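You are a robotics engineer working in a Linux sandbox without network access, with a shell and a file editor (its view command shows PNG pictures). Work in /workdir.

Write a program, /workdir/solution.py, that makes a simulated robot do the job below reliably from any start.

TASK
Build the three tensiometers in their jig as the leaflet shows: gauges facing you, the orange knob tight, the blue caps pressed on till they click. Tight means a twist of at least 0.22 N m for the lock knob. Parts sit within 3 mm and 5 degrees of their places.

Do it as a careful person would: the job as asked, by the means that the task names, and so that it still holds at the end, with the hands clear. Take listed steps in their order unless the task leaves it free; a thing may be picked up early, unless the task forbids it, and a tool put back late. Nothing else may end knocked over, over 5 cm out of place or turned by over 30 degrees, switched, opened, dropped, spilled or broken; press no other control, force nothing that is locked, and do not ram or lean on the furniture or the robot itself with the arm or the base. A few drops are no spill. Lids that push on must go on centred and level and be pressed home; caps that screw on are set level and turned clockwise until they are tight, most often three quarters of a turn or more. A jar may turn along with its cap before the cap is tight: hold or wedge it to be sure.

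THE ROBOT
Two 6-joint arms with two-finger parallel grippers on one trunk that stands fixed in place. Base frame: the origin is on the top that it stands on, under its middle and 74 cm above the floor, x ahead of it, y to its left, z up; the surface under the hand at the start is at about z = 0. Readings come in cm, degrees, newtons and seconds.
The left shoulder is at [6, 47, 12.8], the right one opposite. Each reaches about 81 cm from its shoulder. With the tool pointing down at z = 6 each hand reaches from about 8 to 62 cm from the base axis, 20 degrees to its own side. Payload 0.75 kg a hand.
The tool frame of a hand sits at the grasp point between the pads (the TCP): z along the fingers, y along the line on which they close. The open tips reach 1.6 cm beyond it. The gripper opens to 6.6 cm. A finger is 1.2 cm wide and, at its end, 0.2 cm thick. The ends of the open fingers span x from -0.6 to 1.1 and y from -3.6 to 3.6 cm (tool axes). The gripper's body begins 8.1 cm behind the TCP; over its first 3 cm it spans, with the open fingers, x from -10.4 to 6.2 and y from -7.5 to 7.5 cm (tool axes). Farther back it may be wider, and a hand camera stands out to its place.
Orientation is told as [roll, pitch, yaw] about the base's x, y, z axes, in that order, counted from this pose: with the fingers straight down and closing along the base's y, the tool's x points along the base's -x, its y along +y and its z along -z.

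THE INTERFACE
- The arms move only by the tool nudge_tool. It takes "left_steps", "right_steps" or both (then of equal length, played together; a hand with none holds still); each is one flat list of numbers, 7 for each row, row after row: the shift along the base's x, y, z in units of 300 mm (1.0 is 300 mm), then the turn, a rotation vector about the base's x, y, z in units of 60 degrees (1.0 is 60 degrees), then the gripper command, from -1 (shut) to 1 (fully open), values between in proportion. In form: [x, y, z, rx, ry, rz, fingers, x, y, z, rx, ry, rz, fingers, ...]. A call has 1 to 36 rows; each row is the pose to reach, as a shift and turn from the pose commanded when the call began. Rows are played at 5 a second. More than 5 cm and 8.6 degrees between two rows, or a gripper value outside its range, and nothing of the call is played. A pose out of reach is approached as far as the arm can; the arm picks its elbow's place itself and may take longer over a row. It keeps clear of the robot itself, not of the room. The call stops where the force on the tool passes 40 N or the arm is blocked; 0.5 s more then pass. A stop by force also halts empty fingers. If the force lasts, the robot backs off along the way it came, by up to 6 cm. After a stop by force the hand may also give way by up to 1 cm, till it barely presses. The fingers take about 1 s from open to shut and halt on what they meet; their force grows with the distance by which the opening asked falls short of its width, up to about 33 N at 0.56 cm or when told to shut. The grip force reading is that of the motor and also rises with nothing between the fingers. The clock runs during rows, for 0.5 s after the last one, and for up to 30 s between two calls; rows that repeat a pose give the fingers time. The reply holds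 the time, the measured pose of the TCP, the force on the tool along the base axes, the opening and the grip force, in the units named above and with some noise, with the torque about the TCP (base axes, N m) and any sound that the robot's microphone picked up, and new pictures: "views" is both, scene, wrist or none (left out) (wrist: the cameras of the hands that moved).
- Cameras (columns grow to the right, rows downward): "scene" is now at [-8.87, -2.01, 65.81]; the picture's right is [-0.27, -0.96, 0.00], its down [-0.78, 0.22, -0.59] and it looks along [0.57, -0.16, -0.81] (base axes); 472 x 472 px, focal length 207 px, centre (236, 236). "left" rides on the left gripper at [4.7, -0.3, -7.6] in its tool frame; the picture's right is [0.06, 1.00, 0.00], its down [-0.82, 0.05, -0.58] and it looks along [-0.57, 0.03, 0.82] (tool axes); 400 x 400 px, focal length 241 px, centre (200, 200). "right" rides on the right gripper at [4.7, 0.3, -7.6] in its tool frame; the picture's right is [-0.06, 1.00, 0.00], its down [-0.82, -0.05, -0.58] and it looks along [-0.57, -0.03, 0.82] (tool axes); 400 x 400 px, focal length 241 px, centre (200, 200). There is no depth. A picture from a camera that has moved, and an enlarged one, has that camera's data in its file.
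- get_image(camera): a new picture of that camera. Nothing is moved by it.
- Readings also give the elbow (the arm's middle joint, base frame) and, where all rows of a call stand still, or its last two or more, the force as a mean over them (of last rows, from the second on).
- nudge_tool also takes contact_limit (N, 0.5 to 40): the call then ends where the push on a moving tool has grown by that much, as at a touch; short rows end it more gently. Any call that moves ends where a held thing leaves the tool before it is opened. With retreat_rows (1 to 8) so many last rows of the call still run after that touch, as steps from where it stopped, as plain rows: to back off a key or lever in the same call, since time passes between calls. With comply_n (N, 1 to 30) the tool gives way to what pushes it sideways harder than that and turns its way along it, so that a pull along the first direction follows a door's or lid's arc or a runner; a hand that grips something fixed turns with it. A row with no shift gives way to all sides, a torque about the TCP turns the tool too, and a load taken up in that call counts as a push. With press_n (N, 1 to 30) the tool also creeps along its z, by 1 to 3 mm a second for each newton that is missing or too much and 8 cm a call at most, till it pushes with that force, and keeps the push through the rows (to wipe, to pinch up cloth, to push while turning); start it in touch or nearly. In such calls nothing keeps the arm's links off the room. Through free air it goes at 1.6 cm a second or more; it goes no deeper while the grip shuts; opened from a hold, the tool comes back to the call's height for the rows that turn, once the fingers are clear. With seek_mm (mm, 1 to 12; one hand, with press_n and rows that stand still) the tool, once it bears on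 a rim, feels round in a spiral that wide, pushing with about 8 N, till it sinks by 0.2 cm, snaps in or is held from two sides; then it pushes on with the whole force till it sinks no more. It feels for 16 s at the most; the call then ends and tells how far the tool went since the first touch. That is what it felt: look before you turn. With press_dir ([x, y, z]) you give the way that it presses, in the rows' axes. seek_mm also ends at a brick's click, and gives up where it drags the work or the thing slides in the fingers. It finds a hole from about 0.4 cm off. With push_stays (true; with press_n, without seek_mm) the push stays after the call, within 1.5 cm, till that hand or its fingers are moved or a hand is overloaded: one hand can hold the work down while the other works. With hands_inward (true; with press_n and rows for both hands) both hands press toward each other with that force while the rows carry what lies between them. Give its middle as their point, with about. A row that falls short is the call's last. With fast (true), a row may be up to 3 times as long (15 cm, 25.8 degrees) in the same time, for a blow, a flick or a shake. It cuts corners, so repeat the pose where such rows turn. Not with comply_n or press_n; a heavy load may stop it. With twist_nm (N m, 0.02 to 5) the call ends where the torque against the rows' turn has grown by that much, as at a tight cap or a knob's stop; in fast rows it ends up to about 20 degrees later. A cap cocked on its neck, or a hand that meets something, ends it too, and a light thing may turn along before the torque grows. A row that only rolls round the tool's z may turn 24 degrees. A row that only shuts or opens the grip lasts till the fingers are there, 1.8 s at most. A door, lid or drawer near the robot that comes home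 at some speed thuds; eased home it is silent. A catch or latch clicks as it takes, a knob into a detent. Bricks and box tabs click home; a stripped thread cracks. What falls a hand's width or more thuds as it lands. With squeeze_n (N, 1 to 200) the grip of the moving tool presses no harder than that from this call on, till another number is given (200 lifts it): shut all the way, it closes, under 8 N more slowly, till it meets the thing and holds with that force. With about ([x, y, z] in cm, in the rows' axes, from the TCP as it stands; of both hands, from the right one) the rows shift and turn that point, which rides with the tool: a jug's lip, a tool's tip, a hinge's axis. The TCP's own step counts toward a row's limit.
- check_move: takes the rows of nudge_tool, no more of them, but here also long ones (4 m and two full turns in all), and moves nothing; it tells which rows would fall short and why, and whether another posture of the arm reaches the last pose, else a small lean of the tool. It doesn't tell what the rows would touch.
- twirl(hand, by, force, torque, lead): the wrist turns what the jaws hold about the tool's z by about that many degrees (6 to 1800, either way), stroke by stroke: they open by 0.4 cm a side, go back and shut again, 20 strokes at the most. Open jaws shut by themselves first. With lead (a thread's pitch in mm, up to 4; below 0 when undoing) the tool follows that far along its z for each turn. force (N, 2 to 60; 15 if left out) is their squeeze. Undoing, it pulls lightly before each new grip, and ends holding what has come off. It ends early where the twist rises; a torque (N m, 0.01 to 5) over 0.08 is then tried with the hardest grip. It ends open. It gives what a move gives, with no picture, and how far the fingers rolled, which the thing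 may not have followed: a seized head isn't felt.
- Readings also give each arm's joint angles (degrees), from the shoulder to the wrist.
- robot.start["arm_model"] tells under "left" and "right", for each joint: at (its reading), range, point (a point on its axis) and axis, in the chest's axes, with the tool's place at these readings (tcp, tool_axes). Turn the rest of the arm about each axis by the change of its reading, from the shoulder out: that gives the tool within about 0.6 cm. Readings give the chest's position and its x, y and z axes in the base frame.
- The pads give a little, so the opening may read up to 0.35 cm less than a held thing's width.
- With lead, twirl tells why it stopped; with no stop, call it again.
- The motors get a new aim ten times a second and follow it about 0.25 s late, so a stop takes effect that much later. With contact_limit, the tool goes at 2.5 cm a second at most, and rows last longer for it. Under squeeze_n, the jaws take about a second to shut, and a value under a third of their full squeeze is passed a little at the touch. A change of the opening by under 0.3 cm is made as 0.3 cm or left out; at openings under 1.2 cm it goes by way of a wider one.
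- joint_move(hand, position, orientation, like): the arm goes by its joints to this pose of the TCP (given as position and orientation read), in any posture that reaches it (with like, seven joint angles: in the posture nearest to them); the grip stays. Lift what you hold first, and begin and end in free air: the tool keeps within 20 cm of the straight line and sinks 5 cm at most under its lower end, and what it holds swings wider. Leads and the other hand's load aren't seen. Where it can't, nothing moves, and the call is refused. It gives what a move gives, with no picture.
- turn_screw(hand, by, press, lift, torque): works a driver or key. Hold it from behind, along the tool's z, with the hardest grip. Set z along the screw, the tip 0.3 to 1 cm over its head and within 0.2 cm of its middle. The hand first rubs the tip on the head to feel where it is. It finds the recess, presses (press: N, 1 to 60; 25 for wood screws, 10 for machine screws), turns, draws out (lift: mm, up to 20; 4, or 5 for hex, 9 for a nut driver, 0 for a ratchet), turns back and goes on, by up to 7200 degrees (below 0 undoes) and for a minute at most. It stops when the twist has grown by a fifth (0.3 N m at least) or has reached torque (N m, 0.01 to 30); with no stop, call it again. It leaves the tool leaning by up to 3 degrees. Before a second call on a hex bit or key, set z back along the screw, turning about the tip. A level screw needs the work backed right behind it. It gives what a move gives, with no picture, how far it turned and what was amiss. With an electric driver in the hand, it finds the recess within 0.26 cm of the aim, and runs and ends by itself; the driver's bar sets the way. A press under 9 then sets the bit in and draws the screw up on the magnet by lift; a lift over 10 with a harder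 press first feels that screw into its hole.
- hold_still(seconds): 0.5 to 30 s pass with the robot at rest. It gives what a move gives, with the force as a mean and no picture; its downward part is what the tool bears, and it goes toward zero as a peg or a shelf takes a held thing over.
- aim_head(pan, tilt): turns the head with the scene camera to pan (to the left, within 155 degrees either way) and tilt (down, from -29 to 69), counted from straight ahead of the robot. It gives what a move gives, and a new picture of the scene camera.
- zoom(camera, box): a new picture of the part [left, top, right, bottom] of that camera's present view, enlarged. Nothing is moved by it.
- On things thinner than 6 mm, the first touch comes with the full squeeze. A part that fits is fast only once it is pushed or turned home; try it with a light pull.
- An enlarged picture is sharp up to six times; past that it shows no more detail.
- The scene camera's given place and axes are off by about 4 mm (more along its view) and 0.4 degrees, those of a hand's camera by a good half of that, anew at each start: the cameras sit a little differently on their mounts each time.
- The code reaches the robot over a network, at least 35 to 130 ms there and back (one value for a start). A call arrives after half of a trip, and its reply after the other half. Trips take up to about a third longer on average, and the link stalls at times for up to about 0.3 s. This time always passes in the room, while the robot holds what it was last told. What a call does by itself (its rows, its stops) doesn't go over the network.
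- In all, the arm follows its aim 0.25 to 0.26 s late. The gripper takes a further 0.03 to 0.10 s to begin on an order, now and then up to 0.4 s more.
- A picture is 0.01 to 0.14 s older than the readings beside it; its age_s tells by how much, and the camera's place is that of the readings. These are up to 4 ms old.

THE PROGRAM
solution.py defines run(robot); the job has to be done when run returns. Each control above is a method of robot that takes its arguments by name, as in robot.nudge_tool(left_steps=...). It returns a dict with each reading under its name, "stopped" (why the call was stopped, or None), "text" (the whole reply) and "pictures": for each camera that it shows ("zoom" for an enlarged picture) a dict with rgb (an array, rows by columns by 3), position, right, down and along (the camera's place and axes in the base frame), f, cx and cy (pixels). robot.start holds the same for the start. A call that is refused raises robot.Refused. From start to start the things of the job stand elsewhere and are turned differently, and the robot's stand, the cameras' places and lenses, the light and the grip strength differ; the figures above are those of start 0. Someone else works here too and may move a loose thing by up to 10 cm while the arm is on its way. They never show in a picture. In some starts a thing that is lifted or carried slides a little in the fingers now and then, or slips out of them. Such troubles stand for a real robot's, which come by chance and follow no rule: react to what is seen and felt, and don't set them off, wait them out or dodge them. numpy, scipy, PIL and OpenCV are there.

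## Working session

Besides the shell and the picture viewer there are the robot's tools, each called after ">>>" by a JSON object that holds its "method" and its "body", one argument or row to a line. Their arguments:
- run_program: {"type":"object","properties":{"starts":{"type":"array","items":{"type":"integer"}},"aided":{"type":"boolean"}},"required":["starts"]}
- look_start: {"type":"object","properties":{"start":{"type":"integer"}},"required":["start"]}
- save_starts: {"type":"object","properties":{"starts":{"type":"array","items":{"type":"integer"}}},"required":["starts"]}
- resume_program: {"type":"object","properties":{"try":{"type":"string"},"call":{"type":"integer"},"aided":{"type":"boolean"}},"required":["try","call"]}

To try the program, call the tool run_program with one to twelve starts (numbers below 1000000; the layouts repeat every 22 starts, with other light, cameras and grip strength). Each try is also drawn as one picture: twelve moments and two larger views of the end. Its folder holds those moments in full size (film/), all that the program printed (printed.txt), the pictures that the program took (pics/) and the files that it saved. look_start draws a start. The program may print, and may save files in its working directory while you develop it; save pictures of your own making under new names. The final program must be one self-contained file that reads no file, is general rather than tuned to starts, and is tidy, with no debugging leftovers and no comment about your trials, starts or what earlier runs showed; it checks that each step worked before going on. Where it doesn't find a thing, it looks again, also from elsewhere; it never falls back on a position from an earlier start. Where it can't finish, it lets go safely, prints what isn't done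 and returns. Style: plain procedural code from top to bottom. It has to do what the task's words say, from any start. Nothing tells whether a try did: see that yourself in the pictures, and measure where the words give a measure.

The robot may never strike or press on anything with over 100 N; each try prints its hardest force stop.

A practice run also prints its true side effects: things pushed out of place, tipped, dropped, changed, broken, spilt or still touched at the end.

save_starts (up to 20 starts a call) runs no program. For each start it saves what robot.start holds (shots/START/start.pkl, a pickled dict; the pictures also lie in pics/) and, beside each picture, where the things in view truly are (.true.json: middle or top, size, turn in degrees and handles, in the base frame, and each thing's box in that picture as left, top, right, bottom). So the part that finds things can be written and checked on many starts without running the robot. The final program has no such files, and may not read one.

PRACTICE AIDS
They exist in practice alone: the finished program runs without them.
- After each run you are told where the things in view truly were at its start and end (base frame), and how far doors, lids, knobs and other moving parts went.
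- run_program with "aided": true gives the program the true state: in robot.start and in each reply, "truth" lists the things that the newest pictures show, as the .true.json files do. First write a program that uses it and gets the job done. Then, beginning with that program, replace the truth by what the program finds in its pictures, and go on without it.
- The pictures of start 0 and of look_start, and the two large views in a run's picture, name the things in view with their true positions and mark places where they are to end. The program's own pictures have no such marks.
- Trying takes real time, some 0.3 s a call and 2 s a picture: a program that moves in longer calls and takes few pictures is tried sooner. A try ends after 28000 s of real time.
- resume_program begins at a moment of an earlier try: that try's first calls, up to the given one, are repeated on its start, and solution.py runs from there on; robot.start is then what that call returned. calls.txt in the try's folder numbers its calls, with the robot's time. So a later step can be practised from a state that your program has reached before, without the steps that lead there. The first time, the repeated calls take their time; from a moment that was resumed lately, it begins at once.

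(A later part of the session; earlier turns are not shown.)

```bash
cd /workdir && cat src/f_*.py src/g_*.py
```

```text
# ---------------------------------------------------------------- moving

SOFTNESS = np.array([0.155, 0.155, 0.15, 0.52, 0.4, 0.5]) * DEG   # a joint's give for each N m
FRICTION = np.array([0.26, 0.25, 0.36, 0.14, 0.12, 0.22]) * DEG   # a joint's lag without load
DRAG = np.array([0, 0.05, 0, 0.05, 0.05, 0]) * DEG                # its further lag for each N m
USUAL_MISS = np.array([0.5, 0.5, 0.5, 1, 1, 1]) * DEG             # how far a free joint may end from its goal
PAD = np.array([0.33, 0, 0.8])                                    # the middle of the pads in the tool's frame
FINGER_SKIN, PALM_SKIN = skin(finger_shape(0, 1), 0.9), skin(PALM + HAND_CAMERA, 1.5)


def command_for(hand, joints, push=0):
    """The command that holds the joints so against weight and friction, and pushes down with this force."""
    arm, frames, weight = arms[hand], chain(hand, joints), weight_torques(hand, joints)
    force = -Z * push / 100
    pushing = np.r_[force, np.cross(apply(frames[6], PAD), force)] @ twists(frames)
    return joints + SOFTNESS * (pushing - weight) + arm['way'] * (FRICTION + DRAG * np.abs(weight))


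def row_to(hand, command):
    step = difference(chain(hand, command)[6], chain(hand, arms[hand]['aim'])[6])
    return [*step[:3] / 30, *step[3:] / (60 * DEG), arms[hand]['grip']]


def send(hand, commands, **options):
    """Plays joint commands as rows, with more rows where two lie far apart. False if the arm did not follow."""
    arm, fine = arms[hand], []
    for before, after in zip([arm['aim']] + commands, commands):
        step = difference(chain(hand, after)[6], chain(hand, before)[6])
        fine += list(np.linspace(before, after, 2 + int(max(norm(step[:3]) / 4.5, norm(step[3:]) / (8 * DEG))))[1:])
    for first in range(0, len(fine), 36):
        rows = [float(number) for command in fine[first:first + 36] for number in row_to(hand, command)]
        try:
            reply = note(link['robot'].nudge_tool(**{hand + '_steps': rows}, **options))
        except link['robot'].Refused:
            return False
        arm['aim'] = fine[first:first + 36][-1]
        if reply['stopped'] or 'out of reach' in reply['text']:
            arm['way'] = np.zeros(6)
            arm['aim'] = command_for(hand, arm['joints'])
            return False
    return True


def follow(hand, path, push=None, in_the_open=False, **options):
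    """Leads the joints along a path of readings. Without a push, a miss at its end tells where the command truly
    lies; a large miss is believed only in the open, for elsewhere the hand may have met something."""
    arm = arms[hand]
    anchor, commands = arm['joints'], []
    for joints in path:
        moving = np.abs(joints - anchor) > 0.05 * DEG
        arm['way'], anchor = np.where(moving, np.sign(joints - anchor), arm['way']), np.where(moving, joints, anchor)
        commands.append(command_for(hand, anchor, push or 0))
    followed = send(hand, commands, **options)
    if followed and push is None:
        miss = arm['joints'] - anchor
        small = miss.clip(-USUAL_MISS, USUAL_MISS)
        arm['aim'] = arm['aim'] + small / 2 + in_the_open * (miss - small)
    return followed


def straight(hand, start, goal, pace):
    """The joint readings along a straight way of the tool, pace cm apart."""
    step = difference(goal, start)
    count = 1 + int(max(norm(step[:3]) / pace, norm(step[3:]) / (5 * DEG)))
    return [joints_to_read(hand, displaced(start, step * (index + 1) / count)) for index in range(count)]


def swing(hand, start, goal):
    """The joint readings along a way that is straight in the joints."""
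    fine = np.linspace(start, goal, 13)
    tools = [chain(hand, joints)[6] for joints in fine]
    steps = np.array([difference(b, a) for a, b in zip(tools, tools[1:])])
    rows = max(norm(steps[:, :3]).max() / 3.2, norm(steps[:, 3:]).max() / (6.5 * DEG), np.abs(fine[1] - start).max() / (9 * DEG))
    return list(np.linspace(start, goal, 2 + int(12 * rows))[1:])


def in_range(joints, slack=0.0):
    return (joints > JOINT_LOW - slack).all() and (joints < JOINT_HIGH + slack).all()


def is_playable(hand, path):
    steps = np.diff([arms[hand]['joints']] + path, axis=0)
    return all(in_range(joints, DEG) for joints in path) and np.abs(steps).max() < 25 * DEG


def move(hand, goal, pace=0.7, push=None, **options):
    path = straight(hand, pose(hand), goal, pace)
    return is_playable(hand, path) and follow(hand, path + path[-1:], push, **options)


def settle(hand, goal, point, tolerance):
    """Moves till a point of the tool's frame is this near to where the goal puts it, or till the hand is held up."""
    miss = np.zeros(3)
    for _ in range(8):
        if not move(hand, goal):
            return False
        before, miss = miss, apply(pose(hand), point) - apply(goal, point)
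        held_up = norm(miss) > 0.9 or miss[2] > max(0.15, before[2] - 0.02) and before[2] > 0.15
        if held_up or norm(miss[:2]) < tolerance and abs(miss[2]) < 0.15:
            break
    return norm(miss) < 0.35


def set_fingers(hand, opening):
    arms[hand]['grip'] = float(np.clip(opening / 3.3 - 1, -1, 1))
    send(hand, [arms[hand]['aim']] * 2)


def load_of(hand):
    return next((name for name, node in world.items() if node['parent'] == hand and node['shape']), None)


def other(hand):
    return HANDS[1 - HANDS.index(hand)]


def guards():
    """The room round the robot's own body that the arms refuse to enter, in the form of obstacles."""
    return [(MAST_GUARD, np.eye(4), 50)] + [(FOOT_GUARD, shift(*-arm['shoulder']), 20) for arm in arms.values()]


def obstacles(hand, but=()):
    """The shapes of all that this hand should keep off, each with the way into its frame and its reach."""
    found = [(node['shape'], inv(pose(name))) for name, node in world.items()
             if node['shape'] and name not in but and name not in riders(hand) and is_known(name)]
    found += [(arm_shape(other(hand), arms[other(hand)]['joints']), np.eye(4))] * (other(hand) not in but)
    return [(shape, back, reach_of(shape)) for shape, back in found]


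def reach_of(shape):
    """How far a shape reaches from its origin."""
    return max(norm(solid['corners']).max() if 'planes' in solid else
               norm(solid['base'][:3, 3]) + np.hypot(solid['radius'], np.abs(solid['span']).max()) for solid in shape)


def hand_points(opening):
    """Points on the outside of a hand with this opening, in the tool's frame."""
    finger = FINGER_SKIN + Y * opening / 2
    return np.vstack([finger, finger * (1, -1, 1), PALM_SKIN])


def clearance(points, things, table=True):
    """How far the points keep from the table and the things."""
    least = points[:, 2].min() if table else 3.0
    for shape, back, reach in things:
        own = apply(back, points)
        near = norm(own) < reach + 3
        if near.any():
            least = min(least, distance_to(shape, own[near]).min())
    return least


def strain(hand, T):
    """A cost for a pose of the tool that grows near the joints' limits, a stretched elbow and a straight wrist."""
    joints = joints_to_read(hand, T)
    if not in_range(joints) or joints[2] < 22 * DEG:
        return np.inf
    margins = np.minimum(joints - JOINT_LOW, JOINT_HIGH - joints)
    lacks = np.r_[55 * DEG - joints[2], 35 * DEG - joints[4], joints[4] - 112 * DEG,
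                  15 * DEG - margins[[1, 3, 5]], 15 * DEG - 8 * margins[0]].clip(0)
    return ((lacks / (12 * DEG)) ** 2).sum() + 0.15 * joints[3] ** 2 + 0.05 * joints[5] ** 2


def above(T, height):
    """A pose of the tool this much higher, and farther out where the hand would come too near the robot's body."""
    T = shift(z=height) @ T
    for shape, back, _ in guards():
        outward = apply(back, T[:3, 3]) * (1, 1, 0)
        while distance_to(shape, apply(back @ T, hand_points(4.5))).min() < 1.2:
            T = shift(*0.3 * outward / norm(outward)) @ T
    return T


def is_allowed(hand, T):
    """Asks the robot whether it can come down to a pose, and a little nearer still, if that lies close to its body."""
    if clearance(apply(T, hand_points(6.6)), guards(), table=False) > 2.5:
        return True
    body = min((np.zeros(3), arms[hand]['shoulder']), key=lambda point: norm(point - T[:3, 3]))
    inward = (body - T[:3, 3]) * (1, 1, 0)
    way = raised(hand, above(T, 3), 22), above(T, 3), shift(*0.3 * inward / norm(inward)) @ T
    rows = [float(number) for stop in way for number in row_to(hand, command_for(hand, joints_to_read(hand, stop)))]
    return 'short' not in link['robot'].check_move(**{hand + '_steps': rows})['text']


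def raised(hand, T, height):
    """The tool's pose lifted to a height, drawn in and unbent as far as the arm needs for that."""
    if T[2, 3] >= height:
        return T
    T = shift(z=height - T[2, 3]) @ T
    inward = (arms[hand]['shoulder'] - chain(hand, joints_for(hand, T))[4][:3, 3]) * (1, 1, 0)
    for _ in range(20):
        if joints_to_read(hand, T)[2] < 25 * DEG:
            T = shift(*inward / norm(inward)) @ T
    return tool_at(hand, joints_to_read(hand, T).clip(JOINT_LOW, JOINT_HIGH))


def travel(hand, goal):
    """Takes the hand to a pose by the lowest way that is clear."""
    if norm(difference(above(pose(hand), 0), pose(hand))) > 0.5:
        move(hand, above(pose(hand), 0), push=0)
    start, things, load = pose(hand), obstacles(hand), load_of(hand)
    own = points = hand_points(arms[hand]['opening'])
    if load:
        points = np.vstack([own, apply(world[load]['local'], skin(world[load]['shape'], 1.2))])

    def room_at(T):
        return min(clearance(apply(T, points), things), clearance(apply(T, own), guards(), table=False) + 0.5)

    best, best_lack = None, np.inf
    for height in (0, 12, 16, 20, 24, 28, 32, 37):
        up, over = raised(hand, start, height), raised(hand, goal, height)
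        legs = (straight(hand, start, up, 2.0), swing(hand, joints_to_read(hand, up), joints_to_read(hand, over)),
                straight(hand, over, goal, 1.8))
        if is_playable(hand, sum(legs, [])):
            wanted = (min(room_at(start), 0.6), 2.3, min(room_at(goal), 0.6))
            lack = max(room - min(room_at(tool_at(hand, joints)) for joints in leg) for room, leg in zip(wanted, legs))
            if lack < best_lack - 0.1:
                best, best_lack = sum(legs, []), lack
            if lack < 0.3:
                break
    return best_lack < 1.2 and follow(hand, best + best[-1:] * 2, in_the_open=True)


def park(hand):
    """Takes the hand up and aside, out of the pictures and out of the other arm's way."""
    goal = shift(*arms[hand]['shoulder'] * (1, 1, 0)) @ shift(23, 0, 29) @ pointing(0, 10 * DEG)
    return norm(difference(goal, pose(hand))[:3]) < 5 or travel(hand, goal)


# ---------------------------------------------------------------- the parts and how to hold them

def grips(width, centres, headings, leans, best_lean, short=0.0, dislike=0.0):
    """Poses of the tool in a part's frame, with the pads at these centres or short of them.
    Each has a cost for being far from the best lean and from the first centre."""
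    return [dict(pose=shift(*centre) @ pointing(heading * DEG, lean * DEG) @ shift(*-PAD - Z * short), width=width,
                 cost=dislike + abs(lean - best_lean) / 40 + norm(np.subtract(centre, centres[0])) / 6)
            for centre in centres for heading in headings for lean in leans]


def round_grips(width, heights, leans, best_lean, middles):
    """Grips on a round part: for it standing, for it lying, and for only shifting it."""
    centres = np.outer(heights, Z)
    return (grips(width, centres, [0], leans, best_lean) + grips(width, centres, [0], (45, 57, 68, -45, -57), 57, 0.3, 3)
            + grips(width, np.outer(middles, Z), [0], (90, 70, 110, -90, -70, -110, 130, -130), 90, 0.4, MAKESHIFT))


MAKESHIFT = 30   # a grip of this cost or more only serves to lay a part down anew
ALL_ROUND = [frame(Z * angle * DEG) for angle in range(0, 360, 15)]
LYING = [frame(Y * np.pi / 2), frame(Y * np.pi / 2) @ frame(Z * np.pi)]
UPSIDE_DOWN = frame(Y * np.pi)

# entry: how high over its seat a part first meets what takes it; lift: how far up it is free of its holder;
# push: the force that seats it; stands: how high over its seat it stays till it is turned home;
# turns: the turns that leave it looking the same; rests: how it can be laid down; falls: how else it may land.
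DEFAULTS = dict(lift=3.0, stands=0.0, turns=ALL_ROUND, skews=[0], spins=[0], rests=LYING, falls=[UPRIGHT])
KINDS = {
    'tip': dict(DEFAULTS, entry=3.0, push=7, grips=round_grips(2.2, [4.4], (15, 30, 45, 57), 45, (3.2, 1.5))),
    **{colour: dict(DEFAULTS, entry=1.5, push=8, grips=round_grips(2.2, heights, (15, 30, 45, 57, 68), 35, (length / 2, 1.5)))
       for (colour, length), heights in zip(SHAFT_LENGTH.items(), ((4.5, 6.3), (4.5, 6.3, 8.3), (4.5, 6.3, 8.3, 10.3)))},
    'bar': dict(DEFAULTS, entry=7.6, lift=2.0, push=8, turns=ALL_ROUND[::12], skews=(0, -4, 4, -8, 8), rests=[UPRIGHT], falls=[],
                grips=grips(4.0, [(0, 0, 1.25)], [90], (-18, -9, 0, 9, 18), 0)
                + grips(4.0, [(0, y, 1.25) for y in (-3.5, 3.5)], [90], (-18, 0, 18), 0, dislike=5)
                + grips(4.0, [(0, y, 1.25) for y in (7, -7, 11, -11)], [90], (-18, 0, 18), 0, dislike=MAKESHIFT)),
    'knob': dict(DEFAULTS, entry=1.35, lift=2.0, push=3, stands=0.5, skews=(0, -6, 6), rests=[UPRIGHT] + LYING,
                 falls=[UPSIDE_DOWN, frame(Y * 50 * DEG)],
                 grips=round_grips(2.9, [1.6], range(-30, 46, 15), 15, [1.4]) + grips(2.9, [Z * 1.3], [0], [-22], 15, 0.4, 2)),
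    'head': dict(DEFAULTS, entry=1.6, push=5, turns=[UPRIGHT], spins=(0, -30, 30, -60, 60, -90, 90),
                 rests=[frame(X * np.pi / 2), frame(-X * np.pi / 2), frame(-Y * np.pi / 2)], falls=[UPRIGHT, frame(Y * np.pi / 2)],
                 grips=[grip for grip in grips(3.0, [Z * 3.5], (0, -15, 15, 180, 165, 195, 150, 210), range(-60, 61, 15), 15)
                        if distance_to(HEAD[2:], apply(grip['pose'], hand_points(2.85))).min() > 0.45]
                 + grips(5.0, [(-1, 0, 3.0)], (90, -90), (45, 57, 68, -45, -57), 50, dislike=4)
                 + grips(5.0, [(-1, 0, 2.7)], (90, -90), (90, 70, 110, -90, -70, -110), 90, dislike=MAKESHIFT)
                 + grips(3.0, [Z * 2.7], [180], (90, 110, -90), 90, dislike=MAKESHIFT)),
    'cap': dict(DEFAULTS, entry=0.95, lift=2.0, push=22, skews=(0, -6, 6), rests=[UPRIGHT] + LYING, falls=[UPSIDE_DOWN],
                grips=round_grips(2.4, [1.35], range(-30, 46, 15), 25, [0.9]) + grips(2.4, [Z], [0], [-22], 25, 0.4, 2)),
}


def kind_of(name):
    return next(KINDS[word] for word in name.split() if word in KINDS)


def opening_for(width):
    return min(6.6, width + 1.8)


def list_seats():
    """Each part, in the leaflet's order, with the thing that takes it and its place on that thing."""
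    seats = {f'tip {index}': ('jig', (0, y, PLATE_TOP)) for index, y in enumerate(STATIONS.values())}
    seats.update({f'{colour} shaft': (f'tip {index}', (0, 0, 5.0)) for index, colour in enumerate(STATIONS)})
    seats.update(bar=('jig', (0, 0, POST_TOP)), knob=('jig', (0, -POST_Y, POST_TOP + BAR_THICKNESS)))
    seats.update({f'head {index}': (f'{colour} shaft', (0, 0, SHAFT_LENGTH[colour] - 1.6)) for index, colour in enumerate(STATIONS)})
    seats.update({f'cap {index}': (f'head {index}', (0, 0, 4.5)) for index in range(3)})
    return seats


SEATS = list_seats()


def seat_of(name):
    base, at = SEATS[name]
    return frame(Z * yaw_of(pose('jig')), apply(pose(base), at))


def height_of(name):
    return pose(name)[2, 3] - seat_of(name)[2, 3]


def is_seated(name):
    miss = pose(name)[:3, 3] - seat_of(name)[:3, 3]
    return norm(miss[:2]) < 0.35 and -0.3 < miss[2] < kind_of(name)['stands'] + 0.25 and tilt_of(pose(name)) < 7 * DEG


# ---------------------------------------------------------------- planning

def pose_cost(hand, T, width, rise, things):
    """What speaks against working at this pose of the tool and coming to it from above."""
    if T[2, 2] > -0.3:
        return np.inf
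    high = shift(z=rise) @ T
    cost = strain(hand, T) + strain(hand, high) / 2
    if cost > 30 or np.abs(joints_to_read(hand, high) - joints_to_read(hand, T)).max() > 70 * DEG:
        return np.inf
    points = apply(T, hand_points(opening_for(width)))
    for height in (0, rise / 2, rise):
        room = clearance(points + Z * height, things)
        if room < 0.1:
            return np.inf
        cost += (max(0, 1.8 - room) / 1.1) ** 2
    return cost


def hover_height(name, T):
    """How far above T the tool is clear of a part's top."""
    return max(3.0, extent(name)[:, 2].max() + 2.5 - T[2, 3])


def skewed(T, angle_deg):
    """A grip leant to one finger's side; the part will line up with the pads as they shut."""
    pads = apply(T, PAD)
    return shift(*pads + Z * abs(angle_deg) / 28) @ frame(np.cross(Z, T[:3, 1]) * angle_deg * DEG) @ shift(*-pads) @ T


def best_take(hand, name, grip, most, jitter):
    """The cost and the pose, in the part's frame, of the best way round to take it with a grip; None over the most."""
    kind, place, things, options = kind_of(name), pose(name), obstacles(hand, [other(hand)]) + guards(), []
    top = extent(name)[:, 2].max()
    for turn in kind['turns']:
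        for skew in kind['skews'] if tilt_of(place) < 20 * DEG else [0]:
            T = place @ turn @ skewed(grip['pose'], skew)
            cost = pose_cost(hand, T, grip['width'], max(3.0, top + 2.5 - T[2, 3]), things)
            options.append((cost + abs(skew) / 3 + jitter * link['random'].random(), T))
    for cost, T in sorted(options, key=lambda option: option[0]):
        if cost < most and is_allowed(hand, T):
            return cost, inv(place) @ T


def plan_grip(name, jitter=0.0):
    """Chooses the hand, how it takes a part, how it holds it and how far turned it sets it. Jitter varies the choice."""
    kind, seat, best, best_cost = kind_of(name), seat_of(name), None, MAKESHIFT
    for hand in HANDS:
        things = obstacles(hand, [other(hand), name])
        for grip in sorted(kind['grips'], key=lambda grip: grip['cost']):
            if grip['cost'] >= best_cost:
                break
            options = [(pose_cost(hand, seat @ frame(Z * spin * DEG) @ turn @ grip['pose'], grip['width'], kind['entry'] + 1.5, things)
                        + np.sqrt(abs(spin)) / 2 + jitter * link['random'].random(), turn @ grip['pose'], spin * DEG)
                       for turn in kind['turns'] for spin in ([0] if is_seated(name) else kind['spins'])]
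            cost, hold, spin = min(options, key=lambda option: option[0])
            cost += grip['cost'] + 0.4 * (hand != link['worker'])
            taken = cost < best_cost and best_take(hand, name, grip, best_cost - cost, jitter)
            if taken:
                best, best_cost = dict(name=name, hand=hand, take=taken[1], hold=hold, spin=spin, width=grip['width']), cost + taken[0]
    return best


def free_places(hand, name, hold, width):
    """Poses in which a part that is held so can be laid on the table, the best first."""
    whole, things, options = skin(world[name]['shape'], 1.0), obstacles(hand, [other(hand), name]) + guards(), []
    for rest in kind_of(name)['rests']:
        rest = resting(name, rest, 0) @ frame(Z * np.arctan2(hold[0, 1], hold[1, 1]) * is_round(name))
        if (rest @ hold)[2, 2] > -0.5 or abs((rest @ hold)[2, 1]) > 0.2:
            continue
        for x, y, yaw in np.mgrid[13:44:5, -52:37:8, 0:360:30].reshape(3, -1).T:
            place = frame(Z * yaw * DEG, (x, y, 0)) @ shift(*apply(rest, whole.mean(0)) * (-1, -1, 0)) @ rest
            cost = pose_cost(hand, place @ hold, width, 4, things)
            room = cost < 10 and clearance(apply(place, whole), things, table=False)
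            if room > 1.5:
                options.append((cost + 3 - room + norm(place[:2, 3] - pose(name)[:2, 3]) / 20 + tilt_of(rest)
                                + abs(y - seat_of(name)[1, 3]) / 30, place))
    return [place for _, place in sorted(options, key=lambda option: option[0])]


def good_place(name, places):
    """One of these places from where a part can be taken straight to its seat."""
    node, before = world[name], dict(world[name])
    for index in (0, 1, 2, 4, 7, 12, 20, 35, 60, 100):
        if index < len(places):
            node.update(parent=None, local=places[index])
            plan = plan_grip(name)
            node.update(before)
            if plan:
                return places[index]


def plan_relay(name, jitter):
    """Chooses how to take a part that can't go straight to its seat, and a better place for it."""
    options = [(taken[0] + grip['cost'] % MAKESHIFT, taken[1], hand, grip) for hand in HANDS for grip in kind_of(name)['grips']
               if (taken := best_take(hand, name, grip, MAKESHIFT, jitter))]
    for _, take, hand, grip in sorted(options, key=lambda option: option[0])[:12]:
        place = good_place(name, free_places(hand, name, grip['pose'], grip['width']))
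        if place is not None:
            return dict(name=name, hand=hand, take=take, hold=grip['pose'], place=place, width=grip['width'])


def plan_for(name, jitter):
    """Plans the next move of a part. Where a spare one like it is easier to get, that takes over its name."""
    for spare in [name] + [twin for twin in SEATS if world[twin]['shape'] is world[name]['shape'] and twin > name]:
        world[name], world[spare] = world[spare], world[name]
        plan = is_known(name) and plan_grip(name, jitter)
        if plan:
            return plan
        world[name], world[spare] = world[spare], world[name]
    return is_known(name) and plan_relay(name, jitter)
```

```bash
cd /workdir && cat src/h_*.py
```

```text
# ---------------------------------------------------------------- looking

FIXTURES = ('jig', 'shaft board', 'gauge board')


def parts():
    return [name for name in FIXTURES + tuple(SEATS) if is_known(name)]


def extent(name, margin=0.0):
    """Points that enclose a thing, with a margin."""
    points = skin(world[name]['shape'], 3)
    return apply(pose(name), block(points.min(0) - margin, points.max(0) + margin)['corners'])


def around(point, size):
    return block(np.subtract(point, size), np.add(point, size))['corners']


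def look(camera, names, points=None):
    """Takes a picture and tracks these things in it."""
    view = snap(camera, box_round(camera, points))
    return {name: track(view, name) for name in names}


def survey():
    """Parks the arms and takes enlarged pictures of the whole mat from the head."""
    for hand in HANDS:
        park(hand)
    return [snap('scene', box) for box in link['boxes']]


def nearest_hand(point):
    return min(HANDS, key=lambda hand: norm(point - arms[hand]['shoulder']))


def take_vantage(hand, target, distance, heading_deg):
    """Brings a hand's camera to look at a point, about this far off and about from this side.
    The elbow stays over the table, for a wall may stand at its left end."""
    set_fingers(hand, 6.6)
    things, points = obstacles(hand), hand_points(6.6)
    toward = target - arms[hand]['shoulder']
    options = []
    for turn, lean, farther in np.mgrid[-90:91:15, 0:46:15, 0:13:4].reshape(3, -1).T:
        R = pointing(np.arctan2(toward[1], toward[0]) + (heading_deg + turn) * DEG, lean * DEG)
        T = shift(*target - apply(R @ arms[hand]['mount'], np.array([0, -0.3, 0.95]) * (distance + farther))) @ R
        if chain(hand, joints_to_read(hand, T))[2][1, 3] < arms['left']['shoulder'][1] + 4:
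            options.append((strain(hand, T) + abs(turn) / 30 + abs(lean - 15) / 40 + farther / 4, T))
    for cost, T in sorted(options, key=lambda option: option[0])[:60]:
        eye = (T @ arms[hand]['mount'])[:3, 3]
        if cost < 20 and clearance(apply(T, points), things + guards()) > 2.9 and clearance(np.linspace(eye, target, 12)[:8], things) > 1:
            return travel(hand, T)
    return False


def search_by_hand(name):
    """Pictures of the table from the hands' cameras, one after the other, beginning where a thing was last seen."""
    last = world[name].get('last seen', np.zeros(3))
    for target in sorted(np.mgrid[16:45:26, -60:31:22, 0:1].reshape(3, -1).T, key=lambda spot: norm(spot - last)):
        hand = nearest_hand(target)
        park(other(hand))
        if take_vantage(hand, target, 28, 0):
            yield snap(hand)


def close_view(name):
    """A picture of a part from the nearer hand; None if that can't get there."""
    spot = extent(name).mean(0)
    hand = nearest_hand(spot)
    park(other(hand))
    if take_vantage(hand, spot, 30 if name == 'bar' else 19, 0):
        return snap(hand, box_round(hand, extent(name, 11 if name == 'knob' else 3)))


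def find_again(name, views):
    """Finds a thing that has gone from its place. A part may have tumbled, and is looked at from near."""
    if name not in SEATS:
        return find(name, views)
    ways, deviations = kind_of(name)['rests'] + kind_of(name)['falls'], spread(0.3, 0.3, 6, 6)
    rests = [resting(name, way, level) for way in ways for level in (0, BOARD_TOP, POST_TOP + BAR_THICKNESS)]
    eye, middle = pose(views[0]['camera'])[:3, 3], skin(coloured(name, 0), 0.7).mean(0)
    found = search_for(name, views, rests, 10)
    for _ in range(3):
        if not found:
            break
        T = best_of(found)[0]
        put(name, None, T, deviations)
        view = close_view(name)
        poses = [T] + [guess for rest in rests for guess in turned_about(name, rest, eye, apply(T, middle))]
        nearer = sightings(view, name, poses, 10) if view else forget(name)
        if nearer and adopt(name, *best_of(nearer), deviations):
            return True
        found = [one for one in found if norm(apply(one[1], middle) - apply(T, middle)) > 3]
    return False


def turns_up_at(name, places, views):
    """Whether a part shows in one of these places, each a parent and a pose in it."""
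    for parent, local in places:
        put(name, parent, local, spread(0.15, 0.4, 4, 10 * (not is_round(name))))
        if track(max(views, key=lambda view: len(visible_edges(view, name, pose(name))[0])), name, least=0.6):
            view = close_view(name)
            if not view or track(view, name, least=0.6):
                return True
    forget(name)
    return False


def recover(name, views, changes):
    """Looks for a lost thing on its way into its seat, wherever the table has changed, and where it last stood."""
    if name in SEATS and 'last seen' in world[name] and norm((world[name]['last seen'] - seat_of(name)[:3, 3])[:2]) < 3:
        heights = np.linspace(0, kind_of(name)['entry'], 2 + int(kind_of(name)['entry']))
        turns_up_at(name, [('jig', inv(pose('jig')) @ seat_of(name) @ shift(z=height)) for height in heights], views)
    return is_known(name) or find_again(name, changes) or 'home' in world[name] and turns_up_at(name, [world[name]['home']], views)


def locate(name):
    """Looks over the table again, and finds anew a part and whatever loose thing is no longer where it was."""
    views = survey()
    things = [thing for thing in FIXTURES[1:] + tuple(SEATS) if thing == name or world[thing]['parent'] is None]
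    for thing in filter(is_known, things):
        seen = [track(view, thing) for view in views]
        if False in seen and True not in seen:
            lose(thing)
    changes = [with_changes(view, first) for view, first in zip(views, link['first survey'])]
    for thing in things:
        if not is_known(thing):
            recover(thing, views, changes)
    return is_known(name) or find_again(name, views) or any(find_again(name, [view]) for view in search_by_hand(name))


def get_bearings():
    """Finds every thing and learns how the arms and the cameras truly sit. False if there is no jig to be seen."""
    picture = note(link['robot'].aim_head(pan=-20, tilt=57))['pictures']['scene']
    put('scene camera', None, camera_reading(picture), spread(0.3, 0.55, 0.4, 0.4))
    link['boxes'] = [box_round('scene', block((3, y - 21, 0), (47, y + 21, 8))['corners']) for y in (17, -17, -50)]
    views = link['first survey'] = survey()
    whole = snap('scene')
    learn_mat(whole)
    list_things()
    for name in FIXTURES + ('bar', 'knob', 'cap 0', 'cap 1', 'cap 2'):
        find(name, views)
    for view in views:
        for name in parts():
            track(view, name)
    mark_leaflet(whole)
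    for hand in HANDS:
        for opening in (6.6, 2.0):
            set_fingers(hand, opening)
            view = snap(hand)
            track(view, hand)
        learn_mat(view)
    for name in FIXTURES:
        if not is_known(name) and not any(find(name, [view]) for view in search_by_hand(name)):
            return False
    for hand in HANDS[::-1]:
        park(other(hand))
        for heading in (-60, 0, 60):
            if take_vantage(hand, apply(pose('jig'), (0, 0, 4)), 26, heading):
                look(hand, parts())
    return True


# ---------------------------------------------------------------- taking and setting a part

def root_of(name):
    return name if world[name]['parent'] is None else root_of(world[name]['parent'])


def holds(hand, width):
    return abs(arms[hand]['opening'] - width + 0.15) < 0.4


def loosen_in_hand(hand, name, slide, swivel_deg):
    """Takes in that a part may have slid along the pads and swivelled between them."""
    loosen(name, np.array([slide, 0.02, slide, 0.3 * DEG, swivel_deg * DEG, 0.3 * DEG]), pose(hand) @ shift(*PAD))


def take(plan):
    """Looks at a part from above and from near, and grips it. False if it is not in the hand then."""
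    hand, name, root = plan['hand'], plan['name'], root_of(plan['name'])
    link['worker'] = hand
    park(other(hand))
    set_fingers(hand, opening_for(plan['width']))
    if not travel(hand, above(pose(name) @ plan['take'], hover_height(name, pose(name) @ plan['take']))):
        return False
    if root != 'jig':
        loosen_on_table(root, 0.3, 2)
    seen = look(hand, riders(root), extent(root, 2))
    if not seen[name] or not move(hand, above(pose(name) @ plan['take'], 1.5), 1.2):
        return False
    if not look(hand, [root] + [name] * (name != root), extent(name, 2))[name]:
        return False
    if not settle(hand, pose(name) @ plan['take'], PAD, 0.1):
        return False
    set_fingers(hand, 0)
    if not holds(hand, plan['width']):
        set_fingers(hand, opening_for(plan['width']))
        return False
    world[name]['home'] = world[name]['parent'], world[name]['local']
    put(name, hand, inv(plan['hold']), np.zeros(6))
    loosen(name, spread(0.14, 0.12, 2.5, 2.5), pose(hand) @ shift(*PAD))
    return True


def lift(plan, height):
    """Raises a held part. False if it has left the fingers."""
    move(plan['hand'], above(pose(plan['hand']), height), 0.5, push=0)
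    return holds(plan['hand'], plan['width'])


def lead_of(name, height):
    """The point of a part that has to be right at this height over its seat, and where it has to be.
    On the bar it is the hole for the next shaft or stud."""
    if name == 'bar':
        pins = [(y, apply(pose(colour + ' shaft'), Z * SHAFT_LENGTH[colour])) for colour, y in reversed(STATIONS.items())]
        for y, top in pins + [(y, apply(pose('jig'), (0, y, top))) for y, top in STUDS]:
            if top[2] < seat_of(name)[2, 3] + height + 0.7:
                return Y * y, top
    return np.zeros(3), seat_of(name)[:3, 3]


def tool_for(plan, height):
    """The tool's pose that holds a part at this height over its seat."""
    goal = seat_of(plan['name']) @ frame(Z * plan['spin'], Z * height)
    point, target = lead_of(plan['name'], height)
    return shift(*(target - apply(goal, point))[:2].clip(-0.5, 0.5) + plan['aside']) @ goal @ inv(world[plan['name']]['local'])


def line_up(plan, entry):
    """Looks at a held part and at its seat, and brings it just over the height at which it enters."""
    hand, name = plan['hand'], plan['name']
    bases = [rider for rider in riders('jig')[1:] if rider == SEATS[name][0] or name == 'bar' and 'shaft' in rider]
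    for base in bases:
        loosen(base, spread(0.08, 0.03, 1, 1))
    names = ['jig'] + bases + [name]
    loosen_in_hand(hand, name, 0.2, 4)
    both = np.vstack([extent(name, 1), around(apply(seat_of(name), Z * entry), 2.5)])
    seen = [look(hand, names, both)[name], look('scene', names, np.vstack([both, around(seat_of(name)[:3, 3], 5)]))[name]]
    if not any(seen) or not settle(hand, tool_for(plan, entry + 0.9), world[name]['local'][:3, 3], 0.3):
        return False
    loosen_in_hand(hand, name, 0.05, 1)
    look(hand, names, None if name == 'bar' else around(apply(seat_of(name), Z * (entry + 1.2)), 2.8))
    return settle(hand, tool_for(plan, entry + 0.3), apply(world[name]['local'], lead_of(name, entry + 0.3)[0]), 0.06)


def lower(plan):
    """Lowers a held part step by step, pushing harder where it is held up. Gives the height at which it stays."""
    hand, name, kind = plan['hand'], plan['name'], kind_of(plan['name'])
    push, floor = 0, -0.15 if 'cap' in name else 0.06
    for _ in range(45):
        height = height_of(name)
        step = 0.35 if kind['entry'] - height < 0.5 or name == 'bar' else 0.6
        if not move(hand, tool_for(plan, max(height - step, floor - 0.2)), 0.15, push) or not holds(hand, plan['width']):
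            break
        if height_of(name) < floor or 'cap' in name and link['snapped']:
            break
        if height_of(name) < height - 0.12:
            push = max(0, push - 2) if push < 10 else push
        elif push >= kind['push']:
            break
        else:
            push = min(kind['push'], push + 2.5 + push / 3)
    height = height_of(name)
    follow(hand, [arms[hand]['joints']] * 3, push=0)
    return height


def even_out(hand, name):
    """Sets a seated shaft upright over its socket, and the bar to the back of its play, against the gauges' droop."""
    if 'shaft' in name:
        miss = apply(pose('jig'), Y * STATIONS[name.split()[0]]) - pose(name)[:3, 3]
        if norm(miss[:2]) > 0.1:
            move(hand, shift(*miss[:2].clip(-0.3, 0.3)) @ pose(hand), push=0)
    if name == 'bar':
        move(hand, shift(0.25) @ pose(hand), push=0)
        for colour, y in STATIONS.items():
            put(colour + ' shaft', 'jig', shift(0, y, PLATE_TOP + 5), spread(0.08, 0.04, 0.7, 0))


def let_go(plan, parent):
    """Opens the fingers and rises clear of a part."""
    hand, name = plan['hand'], plan['name']
    attach(name, parent)
    loosen(name, spread(0.1, 0.3, 2, 2))
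    set_fingers(hand, opening_for(plan['width']))
    move(hand, above(pose(hand), min(4.0, hover_height(name, pose(hand)))), 1.0)


def check(hand, name):
    """Looks at a part that was let go, from the hand and from the head. True if it shows in its seat."""
    seen = [look(hand, ['jig', name], extent(name, 2))[name], look('scene', ['jig', name], extent(name, 5))[name]]
    return any(seen) and is_seated(name)


FEELERS = 0.15 * np.array([(0, 0), (0, 0), (0, 0), (1, 0), (-1, 0), (0, 1), (0, -1), (0, 0)])


def insert(plan):
    """Brings a held part to its seat and lets it go there; where it is held up, it is lined up again, then tried a
    little aside. False if it is lost or does not go in."""
    hand, name, kind = plan['hand'], plan['name'], kind_of(plan['name'])
    entry, plan['aside'] = kind['entry'], np.zeros(2)
    if not travel(hand, tool_for(plan, entry + 2.7)):
        return False
    for plan['aside'] in FEELERS:
        if not holds(hand, plan['width']):
            return False
        if not line_up(plan, entry):
            loosen_in_hand(hand, name, 0.4, 8)
            continue
        height = lower(plan)
        if height < kind['stands'] + 0.3 and holds(hand, plan['width']):
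            even_out(hand, name)
            let_go(plan, 'jig')
            return True
        entry = min(kind['entry'], height + 0.4) if name == 'bar' else entry
        lift(plan, entry + 1.2 - height)
    return False


def lay_down(plan):
    """Frees the hand: lays its part on a free place of the table, or notes that the part has slipped out."""
    hand, name = plan['hand'], plan['name']
    set_fingers(hand, 0)
    if arms[hand]['opening'] < 0.5:
        return lose(name)
    parent, local = world[name]['home']
    places = [plan['place']] if 'place' in plan else free_places(hand, name, plan['hold'], plan['width'])
    for place in [good_place(name, places), *places[:3], pose(parent) @ local @ plan['take'] @ inv(plan['hold'])]:
        if place is not None and travel(hand, shift(z=3.5) @ place @ plan['hold']):
            loosen_in_hand(hand, name, 0.3, 6)
            look(hand, [name], extent(name, 1))
            move(hand, shift(z=0.1) @ place @ inv(world[name]['local']), 0.4, push=0)
            break
        set_fingers(hand, 0)
        if arms[hand]['opening'] < 0.5:
            return lose(name)
    else:
        move(hand, shift(z=-extent(name)[:, 2].min()) @ pose(hand), 0.4, push=0, contact_limit=10)
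    let_go(plan, None)
    look(hand, [name], extent(name, 3))


def turn_over(name):
    """Takes a fallen shaft to lie the other way round: its ends look alike, but only one goes on the tip."""
    put(name, None, pose(name) @ shift(z=SHAFT_LENGTH[name.split()[0]]) @ UPSIDE_DOWN, spread(0.2, 0.2, 2, 2))


def fit(name):
    """Takes a part to its seat, and begins anew where something goes wrong."""
    link['snapped'], misses = False, 0
    for attempt in range(8):
        if misses % 3 == 2 and is_known(name):
            lose(name)
        if (attempt or not is_known(name)) and not locate(name) and attempt > 1:
            break
        if is_seated(name):
            return True
        plan = plan_for(name, min(attempt, 3))
        misses = 0 if plan and take(plan) else misses + 1
        if misses:
            continue
        if lift(plan, kind_of(name)['lift'] + 0.5) and 'place' not in plan and insert(plan) and check(plan['hand'], name):
            return True
        if load_of(plan['hand']):
            lay_down(plan)
            if 'shaft' in name and 'place' not in plan and 'last seen' in world[name] and is_known(name):
                turn_over(name)
    return is_seated(name)


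# ---------------------------------------------------------------- the knob, the gauges and the caps

def tighten():
    """Turns the knob in quarter turns that keep the fingers off the green shaft, till two grips in a row meet the full twist."""
    def grip(heading_deg):
        return shift(z=height_of('knob') + 2.3) @ seat_of('knob') @ pointing(heading_deg * DEG, 0)

    _, hand, heading = min((sum(strain(hand, grip(heading - back)) for back in (0, 45, 90)), hand, heading)
                           for hand in HANDS for heading in (135, -45))
    park(other(hand))
    set_fingers(hand, 3.9)
    if not travel(hand, shift(z=2.5) @ grip(heading)):
        return False
    held_up = tight = False
    for stroke in range(36):
        if stroke % 4 == 0 or held_up:
            put('knob', 'jig', shift(0, -POST_Y, (inv(pose('jig')) @ pose('knob'))[2, 3]), spread(0.02, 0.12, 0.5, 5))
            look(hand, ['jig', 'bar', 'knob'], extent('knob', 2))
        if not settle(hand, grip(heading), Z, 0.1):
            break
        set_fingers(hand, 0)
        if not holds(hand, 2.9):
            break
        start = arms[hand]['joints']
        angles = np.arange(1, 31) * (1.5 if held_up else 3) * DEG
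        follow(hand, [start + np.eye(6)[5] * angle for angle in angles], push=2, twist_nm=0.32 if held_up else 0.3)
        twisted = 'torque' in (link['reply']['stopped'] or '')
        tight, held_up = held_up and twisted and height_of('knob') < 0.15, twisted
        set_fingers(hand, 3.9)
        if tight:
            break
    set_fingers(hand, 3.9)
    move(hand, shift(z=3) @ pose(hand), 1.0)
    loosen('knob', spread(0.02, 0.12, 0.5, 5))
    return check(hand, 'knob') and tight and height_of('knob') < 0.15


def turn_of(name):
    return yaw_of(inv(seat_of(name)) @ pose(name))


def straighten(name):
    """Turns a seated gauge till it faces the front."""
    for attempt in range(3):
        plan = abs(turn_of(name)) > 1.8 * DEG and plan_grip(name, attempt)
        if not plan:
            break
        hand = plan['hand']
        if take(plan):
            look(hand, [name], extent(name, 1))
            move(hand, pose(name) @ frame(-Z * turn_of(name)) @ inv(world[name]['local']), push=0)
            let_go(plan, 'jig')
        check(hand, name)
    return is_seated(name) and abs(turn_of(name)) < 4 * DEG


def press_home(name):
    """Presses a cap with the shut fingertips till it snaps, unless it has done so already."""
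    hand = link['worker']
    if link['snapped']:
        return True
    tips = shift(-0.35, 0, -1.7)
    options = [shift(*apply(pose(name), Z * 1.8)) @ pointing(heading * DEG, lean * DEG) @ tips for heading in range(0, 360, 30) for lean in (0, 10, 20)]
    goal = min(options, key=lambda T: strain(hand, shift(z=2) @ T) + 3 * tilt_of(T @ pointing(0, 0)))
    set_fingers(hand, 0.8)
    if travel(hand, shift(z=1.5) @ goal) and settle(hand, shift(z=0.4) @ goal, Z * 1.7, 0.1):
        for push in (0, 8, 15, 21, 26, 31):
            if link['snapped'] or not move(hand, shift(z=-0.3) @ goal, 0.15, push):
                break
        move(hand, shift(z=3) @ goal, 0.5, push=0)
    set_fingers(hand, 4.2)
    loosen(name, spread(0.1, 0.15, 2, 2))
    return check(hand, name) and link['snapped']


def finish(name):
    """Does what a part needs once it is in its seat."""
    return tighten() if name == 'knob' else straighten(name) if 'head' in name else 'cap' not in name or press_home(name)


def build():
    """Goes through the leaflet. Gives what is left undone."""
    names = list(SEATS)
    if not get_bearings():
        return names
    for index, name in enumerate(names):
        if not any(fit(name) and finish(name) for _ in range(2)):
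            return names[index:]
    for hand in HANDS:
        park(hand)
    for name in names[8:]:
        loosen(name, spread(0.05, 0.03, 1, 2))
    look('scene', ['jig'] + names[3:], extent('jig', 9))
    return [name for name in names[8:11] if not straighten(name)]


def run(robot):
    begin(robot)
    undone = build()
    for hand in HANDS:
        park(hand)
    print('Not done: ' + ', '.join(undone) if undone else 'The three tensiometers are built.')
```

```bash
cd /workdir && cat tmp/sol_drop.py | head -120; cat lg.sh; cat ov.py | head -60
```

```text
import sys; sys.path.insert(0, '/workdir')
import os, dbg, core as c
dbg.trace()
DROPS={49:['cap 2'],52:['cap 1'],56:['knob'],45:['head 2'],64:['knob'],57:['head 0'],47:['green shaft'],50:['red shaft'],51:['cap 0'],65:['tip 2','head 1'],54:['yellow shaft','cap 2']}
def run(robot):
    k=int(os.getcwd().split('start')[-1])
    dbg.dropper(DROPS.get(k,[]),k)
    try:
        c.run(dbg.Rec(robot))
    except dbg.Enough:
        print('call limit')
    finally:
        dbg.dump()
#!/bin/bash
# lg.sh run from to [width]
awk -v a=$2 -v b=$3 '$1>=a && $1<=b' /workdir/runs/$1/log.txt | cut -c1-${4:-190}
import sys,glob,cv2,numpy as np
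from PIL import Image
d=sys.argv[1]; cols=int(sys.argv[2]); size=int(sys.argv[3]); ims=[]
for n in sys.argv[4:]:
    for f in sorted(glob.glob(f'/workdir/runs/{d}/ov_{int(n):04d}_*.jpg')):
        im=cv2.resize(cv2.imread(f),(size,size),interpolation=cv2.INTER_AREA); cv2.putText(im,f.split('ov_')[1][:-4],(4,16),0,.5,(0,255,255),1); ims.append(im)
while len(ims)%cols: ims.append(0*ims[0])
cv2.imwrite('/workdir/tmp/a.png',np.vstack([np.hstack(ims[i:i+cols]) for i in range(0,len(ims),cols)]))
```

```bash
cd /workdir && ./lg.sh 041_start45 88 135 220; python3 ov.py 041_start45 3 420 104 108 111
```

```text
88   move l  miss [ 0.06 -0.1   0.05] 0.3deg push 0.00 F [-2.8, 3.6, 0.7] h 1.68 gap 2.08
89   move l  miss [ 0.02 -0.08 -0.09] 0.3deg push 0.00 F [-0.6, -0.9, 2.0] h 0.99 gap 2.08
90   move l  miss [ 0.07 -0.12  0.22] 0.3deg push 0.00 F [0.0, -1.0, 2.8] h 0.61 gap 2.08
91   move l  miss [ 0.08 -0.16  0.29] 0.4deg push 0.00 F [-0.7, -1.5, 2.0] h 0.30 gap 2.08
92   move l  miss [ 0.08 -0.15  0.15] 0.2deg push 0.00 F [-1.0, 3.8, 2.7] h 0.01 gap 2.08
93 LOWER ['tip 1'] 0.01
94 fingers left 4.00 3.99 0.00
95   move l  miss [ 0.06 -0.   -0.21] 0.2deg push None F [1.2, -0.6, -4.1]  gap 3.99
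95 INSERT ['tip 1'] True
96 look left jig + 0.81,0.91 d0.07 | tip 1 + 0.85,1.00 d0.13 
97 look scene jig + 0.78,0.98 d0.02 | tip 1 ? 
97 CHECK ['left', 'tip 1'] True
97 FIT tip 1 True [ 0.07 -0.06 -0.06 -0.08 -0.17 -0.08] t 160.30
97 CHECKPOINT tip 2 97
97 PLAN tip 2 right at [21.64 14.7   1.57] tilt 0 (head 104 lean 45 z 6.8) (head -30 lean 45 z 6.8) spin 0 w 2.20
98 travel left True t 168.80 q [  0. -18.  95.  -1.  93.  -0.] miss [0.02 0.01 0.13]
99 fingers right 4.00 3.96 0.00
100 travel right True t 176.90 q [ 68.  48.  59.  40.  41. -58.] miss [-0.4   0.24  0.12]
101 look right shaft board + 0.86,0.88 d0.23 | green shaft + 0.99,0.97 d0.01 | red shaft + 0.91,1.00 d0.02 | tip 2 + 0.80,1.00 d0.02 
102   move r  miss [-0.22  0.03 -0.05] 0.6deg push None F [0.8, 1.9, 1.7]  gap 3.96
103 look right shaft board + 0.81,0.96 d0.03 | tip 2 + 0.83,1.00 d0.05 
104   move r  miss [ 0.01 -0.01  0.  ] 0.3deg push None F [0.7, 1.8, 2.5]  gap 3.96
105 fingers right 0 2.08 30.20
105 TAKE ['tip 2'] True
106   move r  miss [-0.1  -0.28 -0.54] 0.6deg push 0.00 F [-0.2, -0.8, -4.9] h 2.81 gap 2.05
106 LIFT ['tip 2'] True
107 travel right True t 191.20 q [ 70.  21.  99. -45.  76. 120.] miss [ 0.21 -0.09 -0.15]
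108 look right jig + 0.78,1.00 d0.17 | tip 2 + 0.52,0.57 d0.30 
109 look scene jig + 0.66,0.95 d0.01 | tip 2 ? 
110   move r  miss [ 0.12 -0.09  0.04] 0.2deg push None F [0.1, 0.7, 1.8] h 3.94 gap 2.05
111 look right jig + 0.84,1.00 d0.05 | tip 2 + 0.54,0.97 d0.13 
112   move r  miss [-0.02 -0.2  -0.01] 0.3deg push None F [0.2, 4.9, 0.1] h 3.29 gap 1.91
113   move r  miss [-0.02 -0.2  -0.03] 0.3deg push None F [-4.3, -7.8, 3.1] h 3.27 gap 1.88
114   move r  miss [-0.01 -0.19 -0.06] 0.4deg push None F [-4.9, -8.6, 3.3] h 3.24 gap 1.88
115   move r  miss [-0.01 -0.15 -0.05] 0.3deg push None F [-1.9, -5.3, -0.3] h 3.25 gap 1.88
116   move r  miss [ 0.02 -0.03  0.01] 0.2deg push None F [-3.2, -6.1, -2.2] h 3.31 gap 1.88
116 LINE_UP ['tip 2'] True
117 STOPPED stopped in row 4 (right hand): the held thing left the tool; the commanded pose is now the measured one
117   text: stopped in row 4 (right hand): the held thing left the tool; the commanded pose is now the measured one
117   move r FAILED miss [0.2  0.44 0.02] 0.8deg push 0.00 F [1.0, -0.1, 2.4] h 2.99 gap 0.00
118 LOWER ['tip 2'] 2.99
119   move r  miss [-0.13 -0.13 -0.27] 0.6deg push 0.00 F [-0.4, 0.5, -2.8] h 3.94 gap 0.00
119 LIFT ['tip 2'] False
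119 INSERT ['tip 2'] False
120 fingers right 0 0.00 23.40
120 LAY_DOWN ['tip 2'] None
121 travel right True t 207.10 q [ -0. -18.  96.   0.  93.   2.] miss [ 0.12  0.09 -0.14]
124 TURNS_UP_AT ['tip 2'] False
124 SIGHT scene camera tip 2 75 1.45 [ 34.7 -16.3   2.2] t91 y-25; 1.29 [ 34.7 -16.3   2.1] t91 y101; 0.80 [ 34.7 -16.1   2.2] t91 y175;
124 SIGHT scene camera tip 2 75 1.48 [ 34.7 -16.1   1.9] t88 y-74; 1.36 [ 34.7 -16.1   1.8] t85 y109; 1.24 [ 34.7 -16.1   1.9] t90 y-97;
125 fingers right 6.60 6.60 0.10
126 travel right True t 216.10 q [50. 20. 88.  1. 72.  1.] miss [-0.25 -0.14 -0.15]
126 TAKE_VANTAGE ['right'] True
127 SIGHT right camera tip 2 76 1.63 [ 34.4 -15.9   2.5] t89 y62; 1.61 [ 34.4 -15.9   2.6] t89 y92; 1.58 [ 34.4 -15.9   2.7] t90 y-82;
127 ADOPT tip 2 True [ 34.42 -15.87   2.51] tilt 89 yaw 56 fit 0.82 col 1.00
127 FIND_AGAIN ['tip 2'] True
127 LOCATE ['tip 2'] True
127 PLAN tip 2 right at [ 34.42 -15.87   2.51] tilt 89 (head 170 lean 41 z 3.7) RELAY [ 41.24 -16.96   1.1 ] (head -60 lean 40 z 2.2) spin 0 w 2.20
128 fingers right 4.00 3.99 0.10
129 travel right True t 231.80 q [  35.   47.   65.   27.   99. -137.] miss [ 0.14 -0.    0.31]
130 look right tip 2 + 0.82,0.33 d0.27 
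131   move r  miss [ 0.03 -0.01 -0.02] 0.3deg push None F [-2.3, -1.3, 1.7]  gap 3.99
132 look right tip 2 NO 0.83,0.17 d0.09 
132 TAKE ['tip 2'] False
133 travel right True t 241.20 q [ -1. -18.  95.   1.  93.   1.] miss [0.22 0.09 0.04]
```

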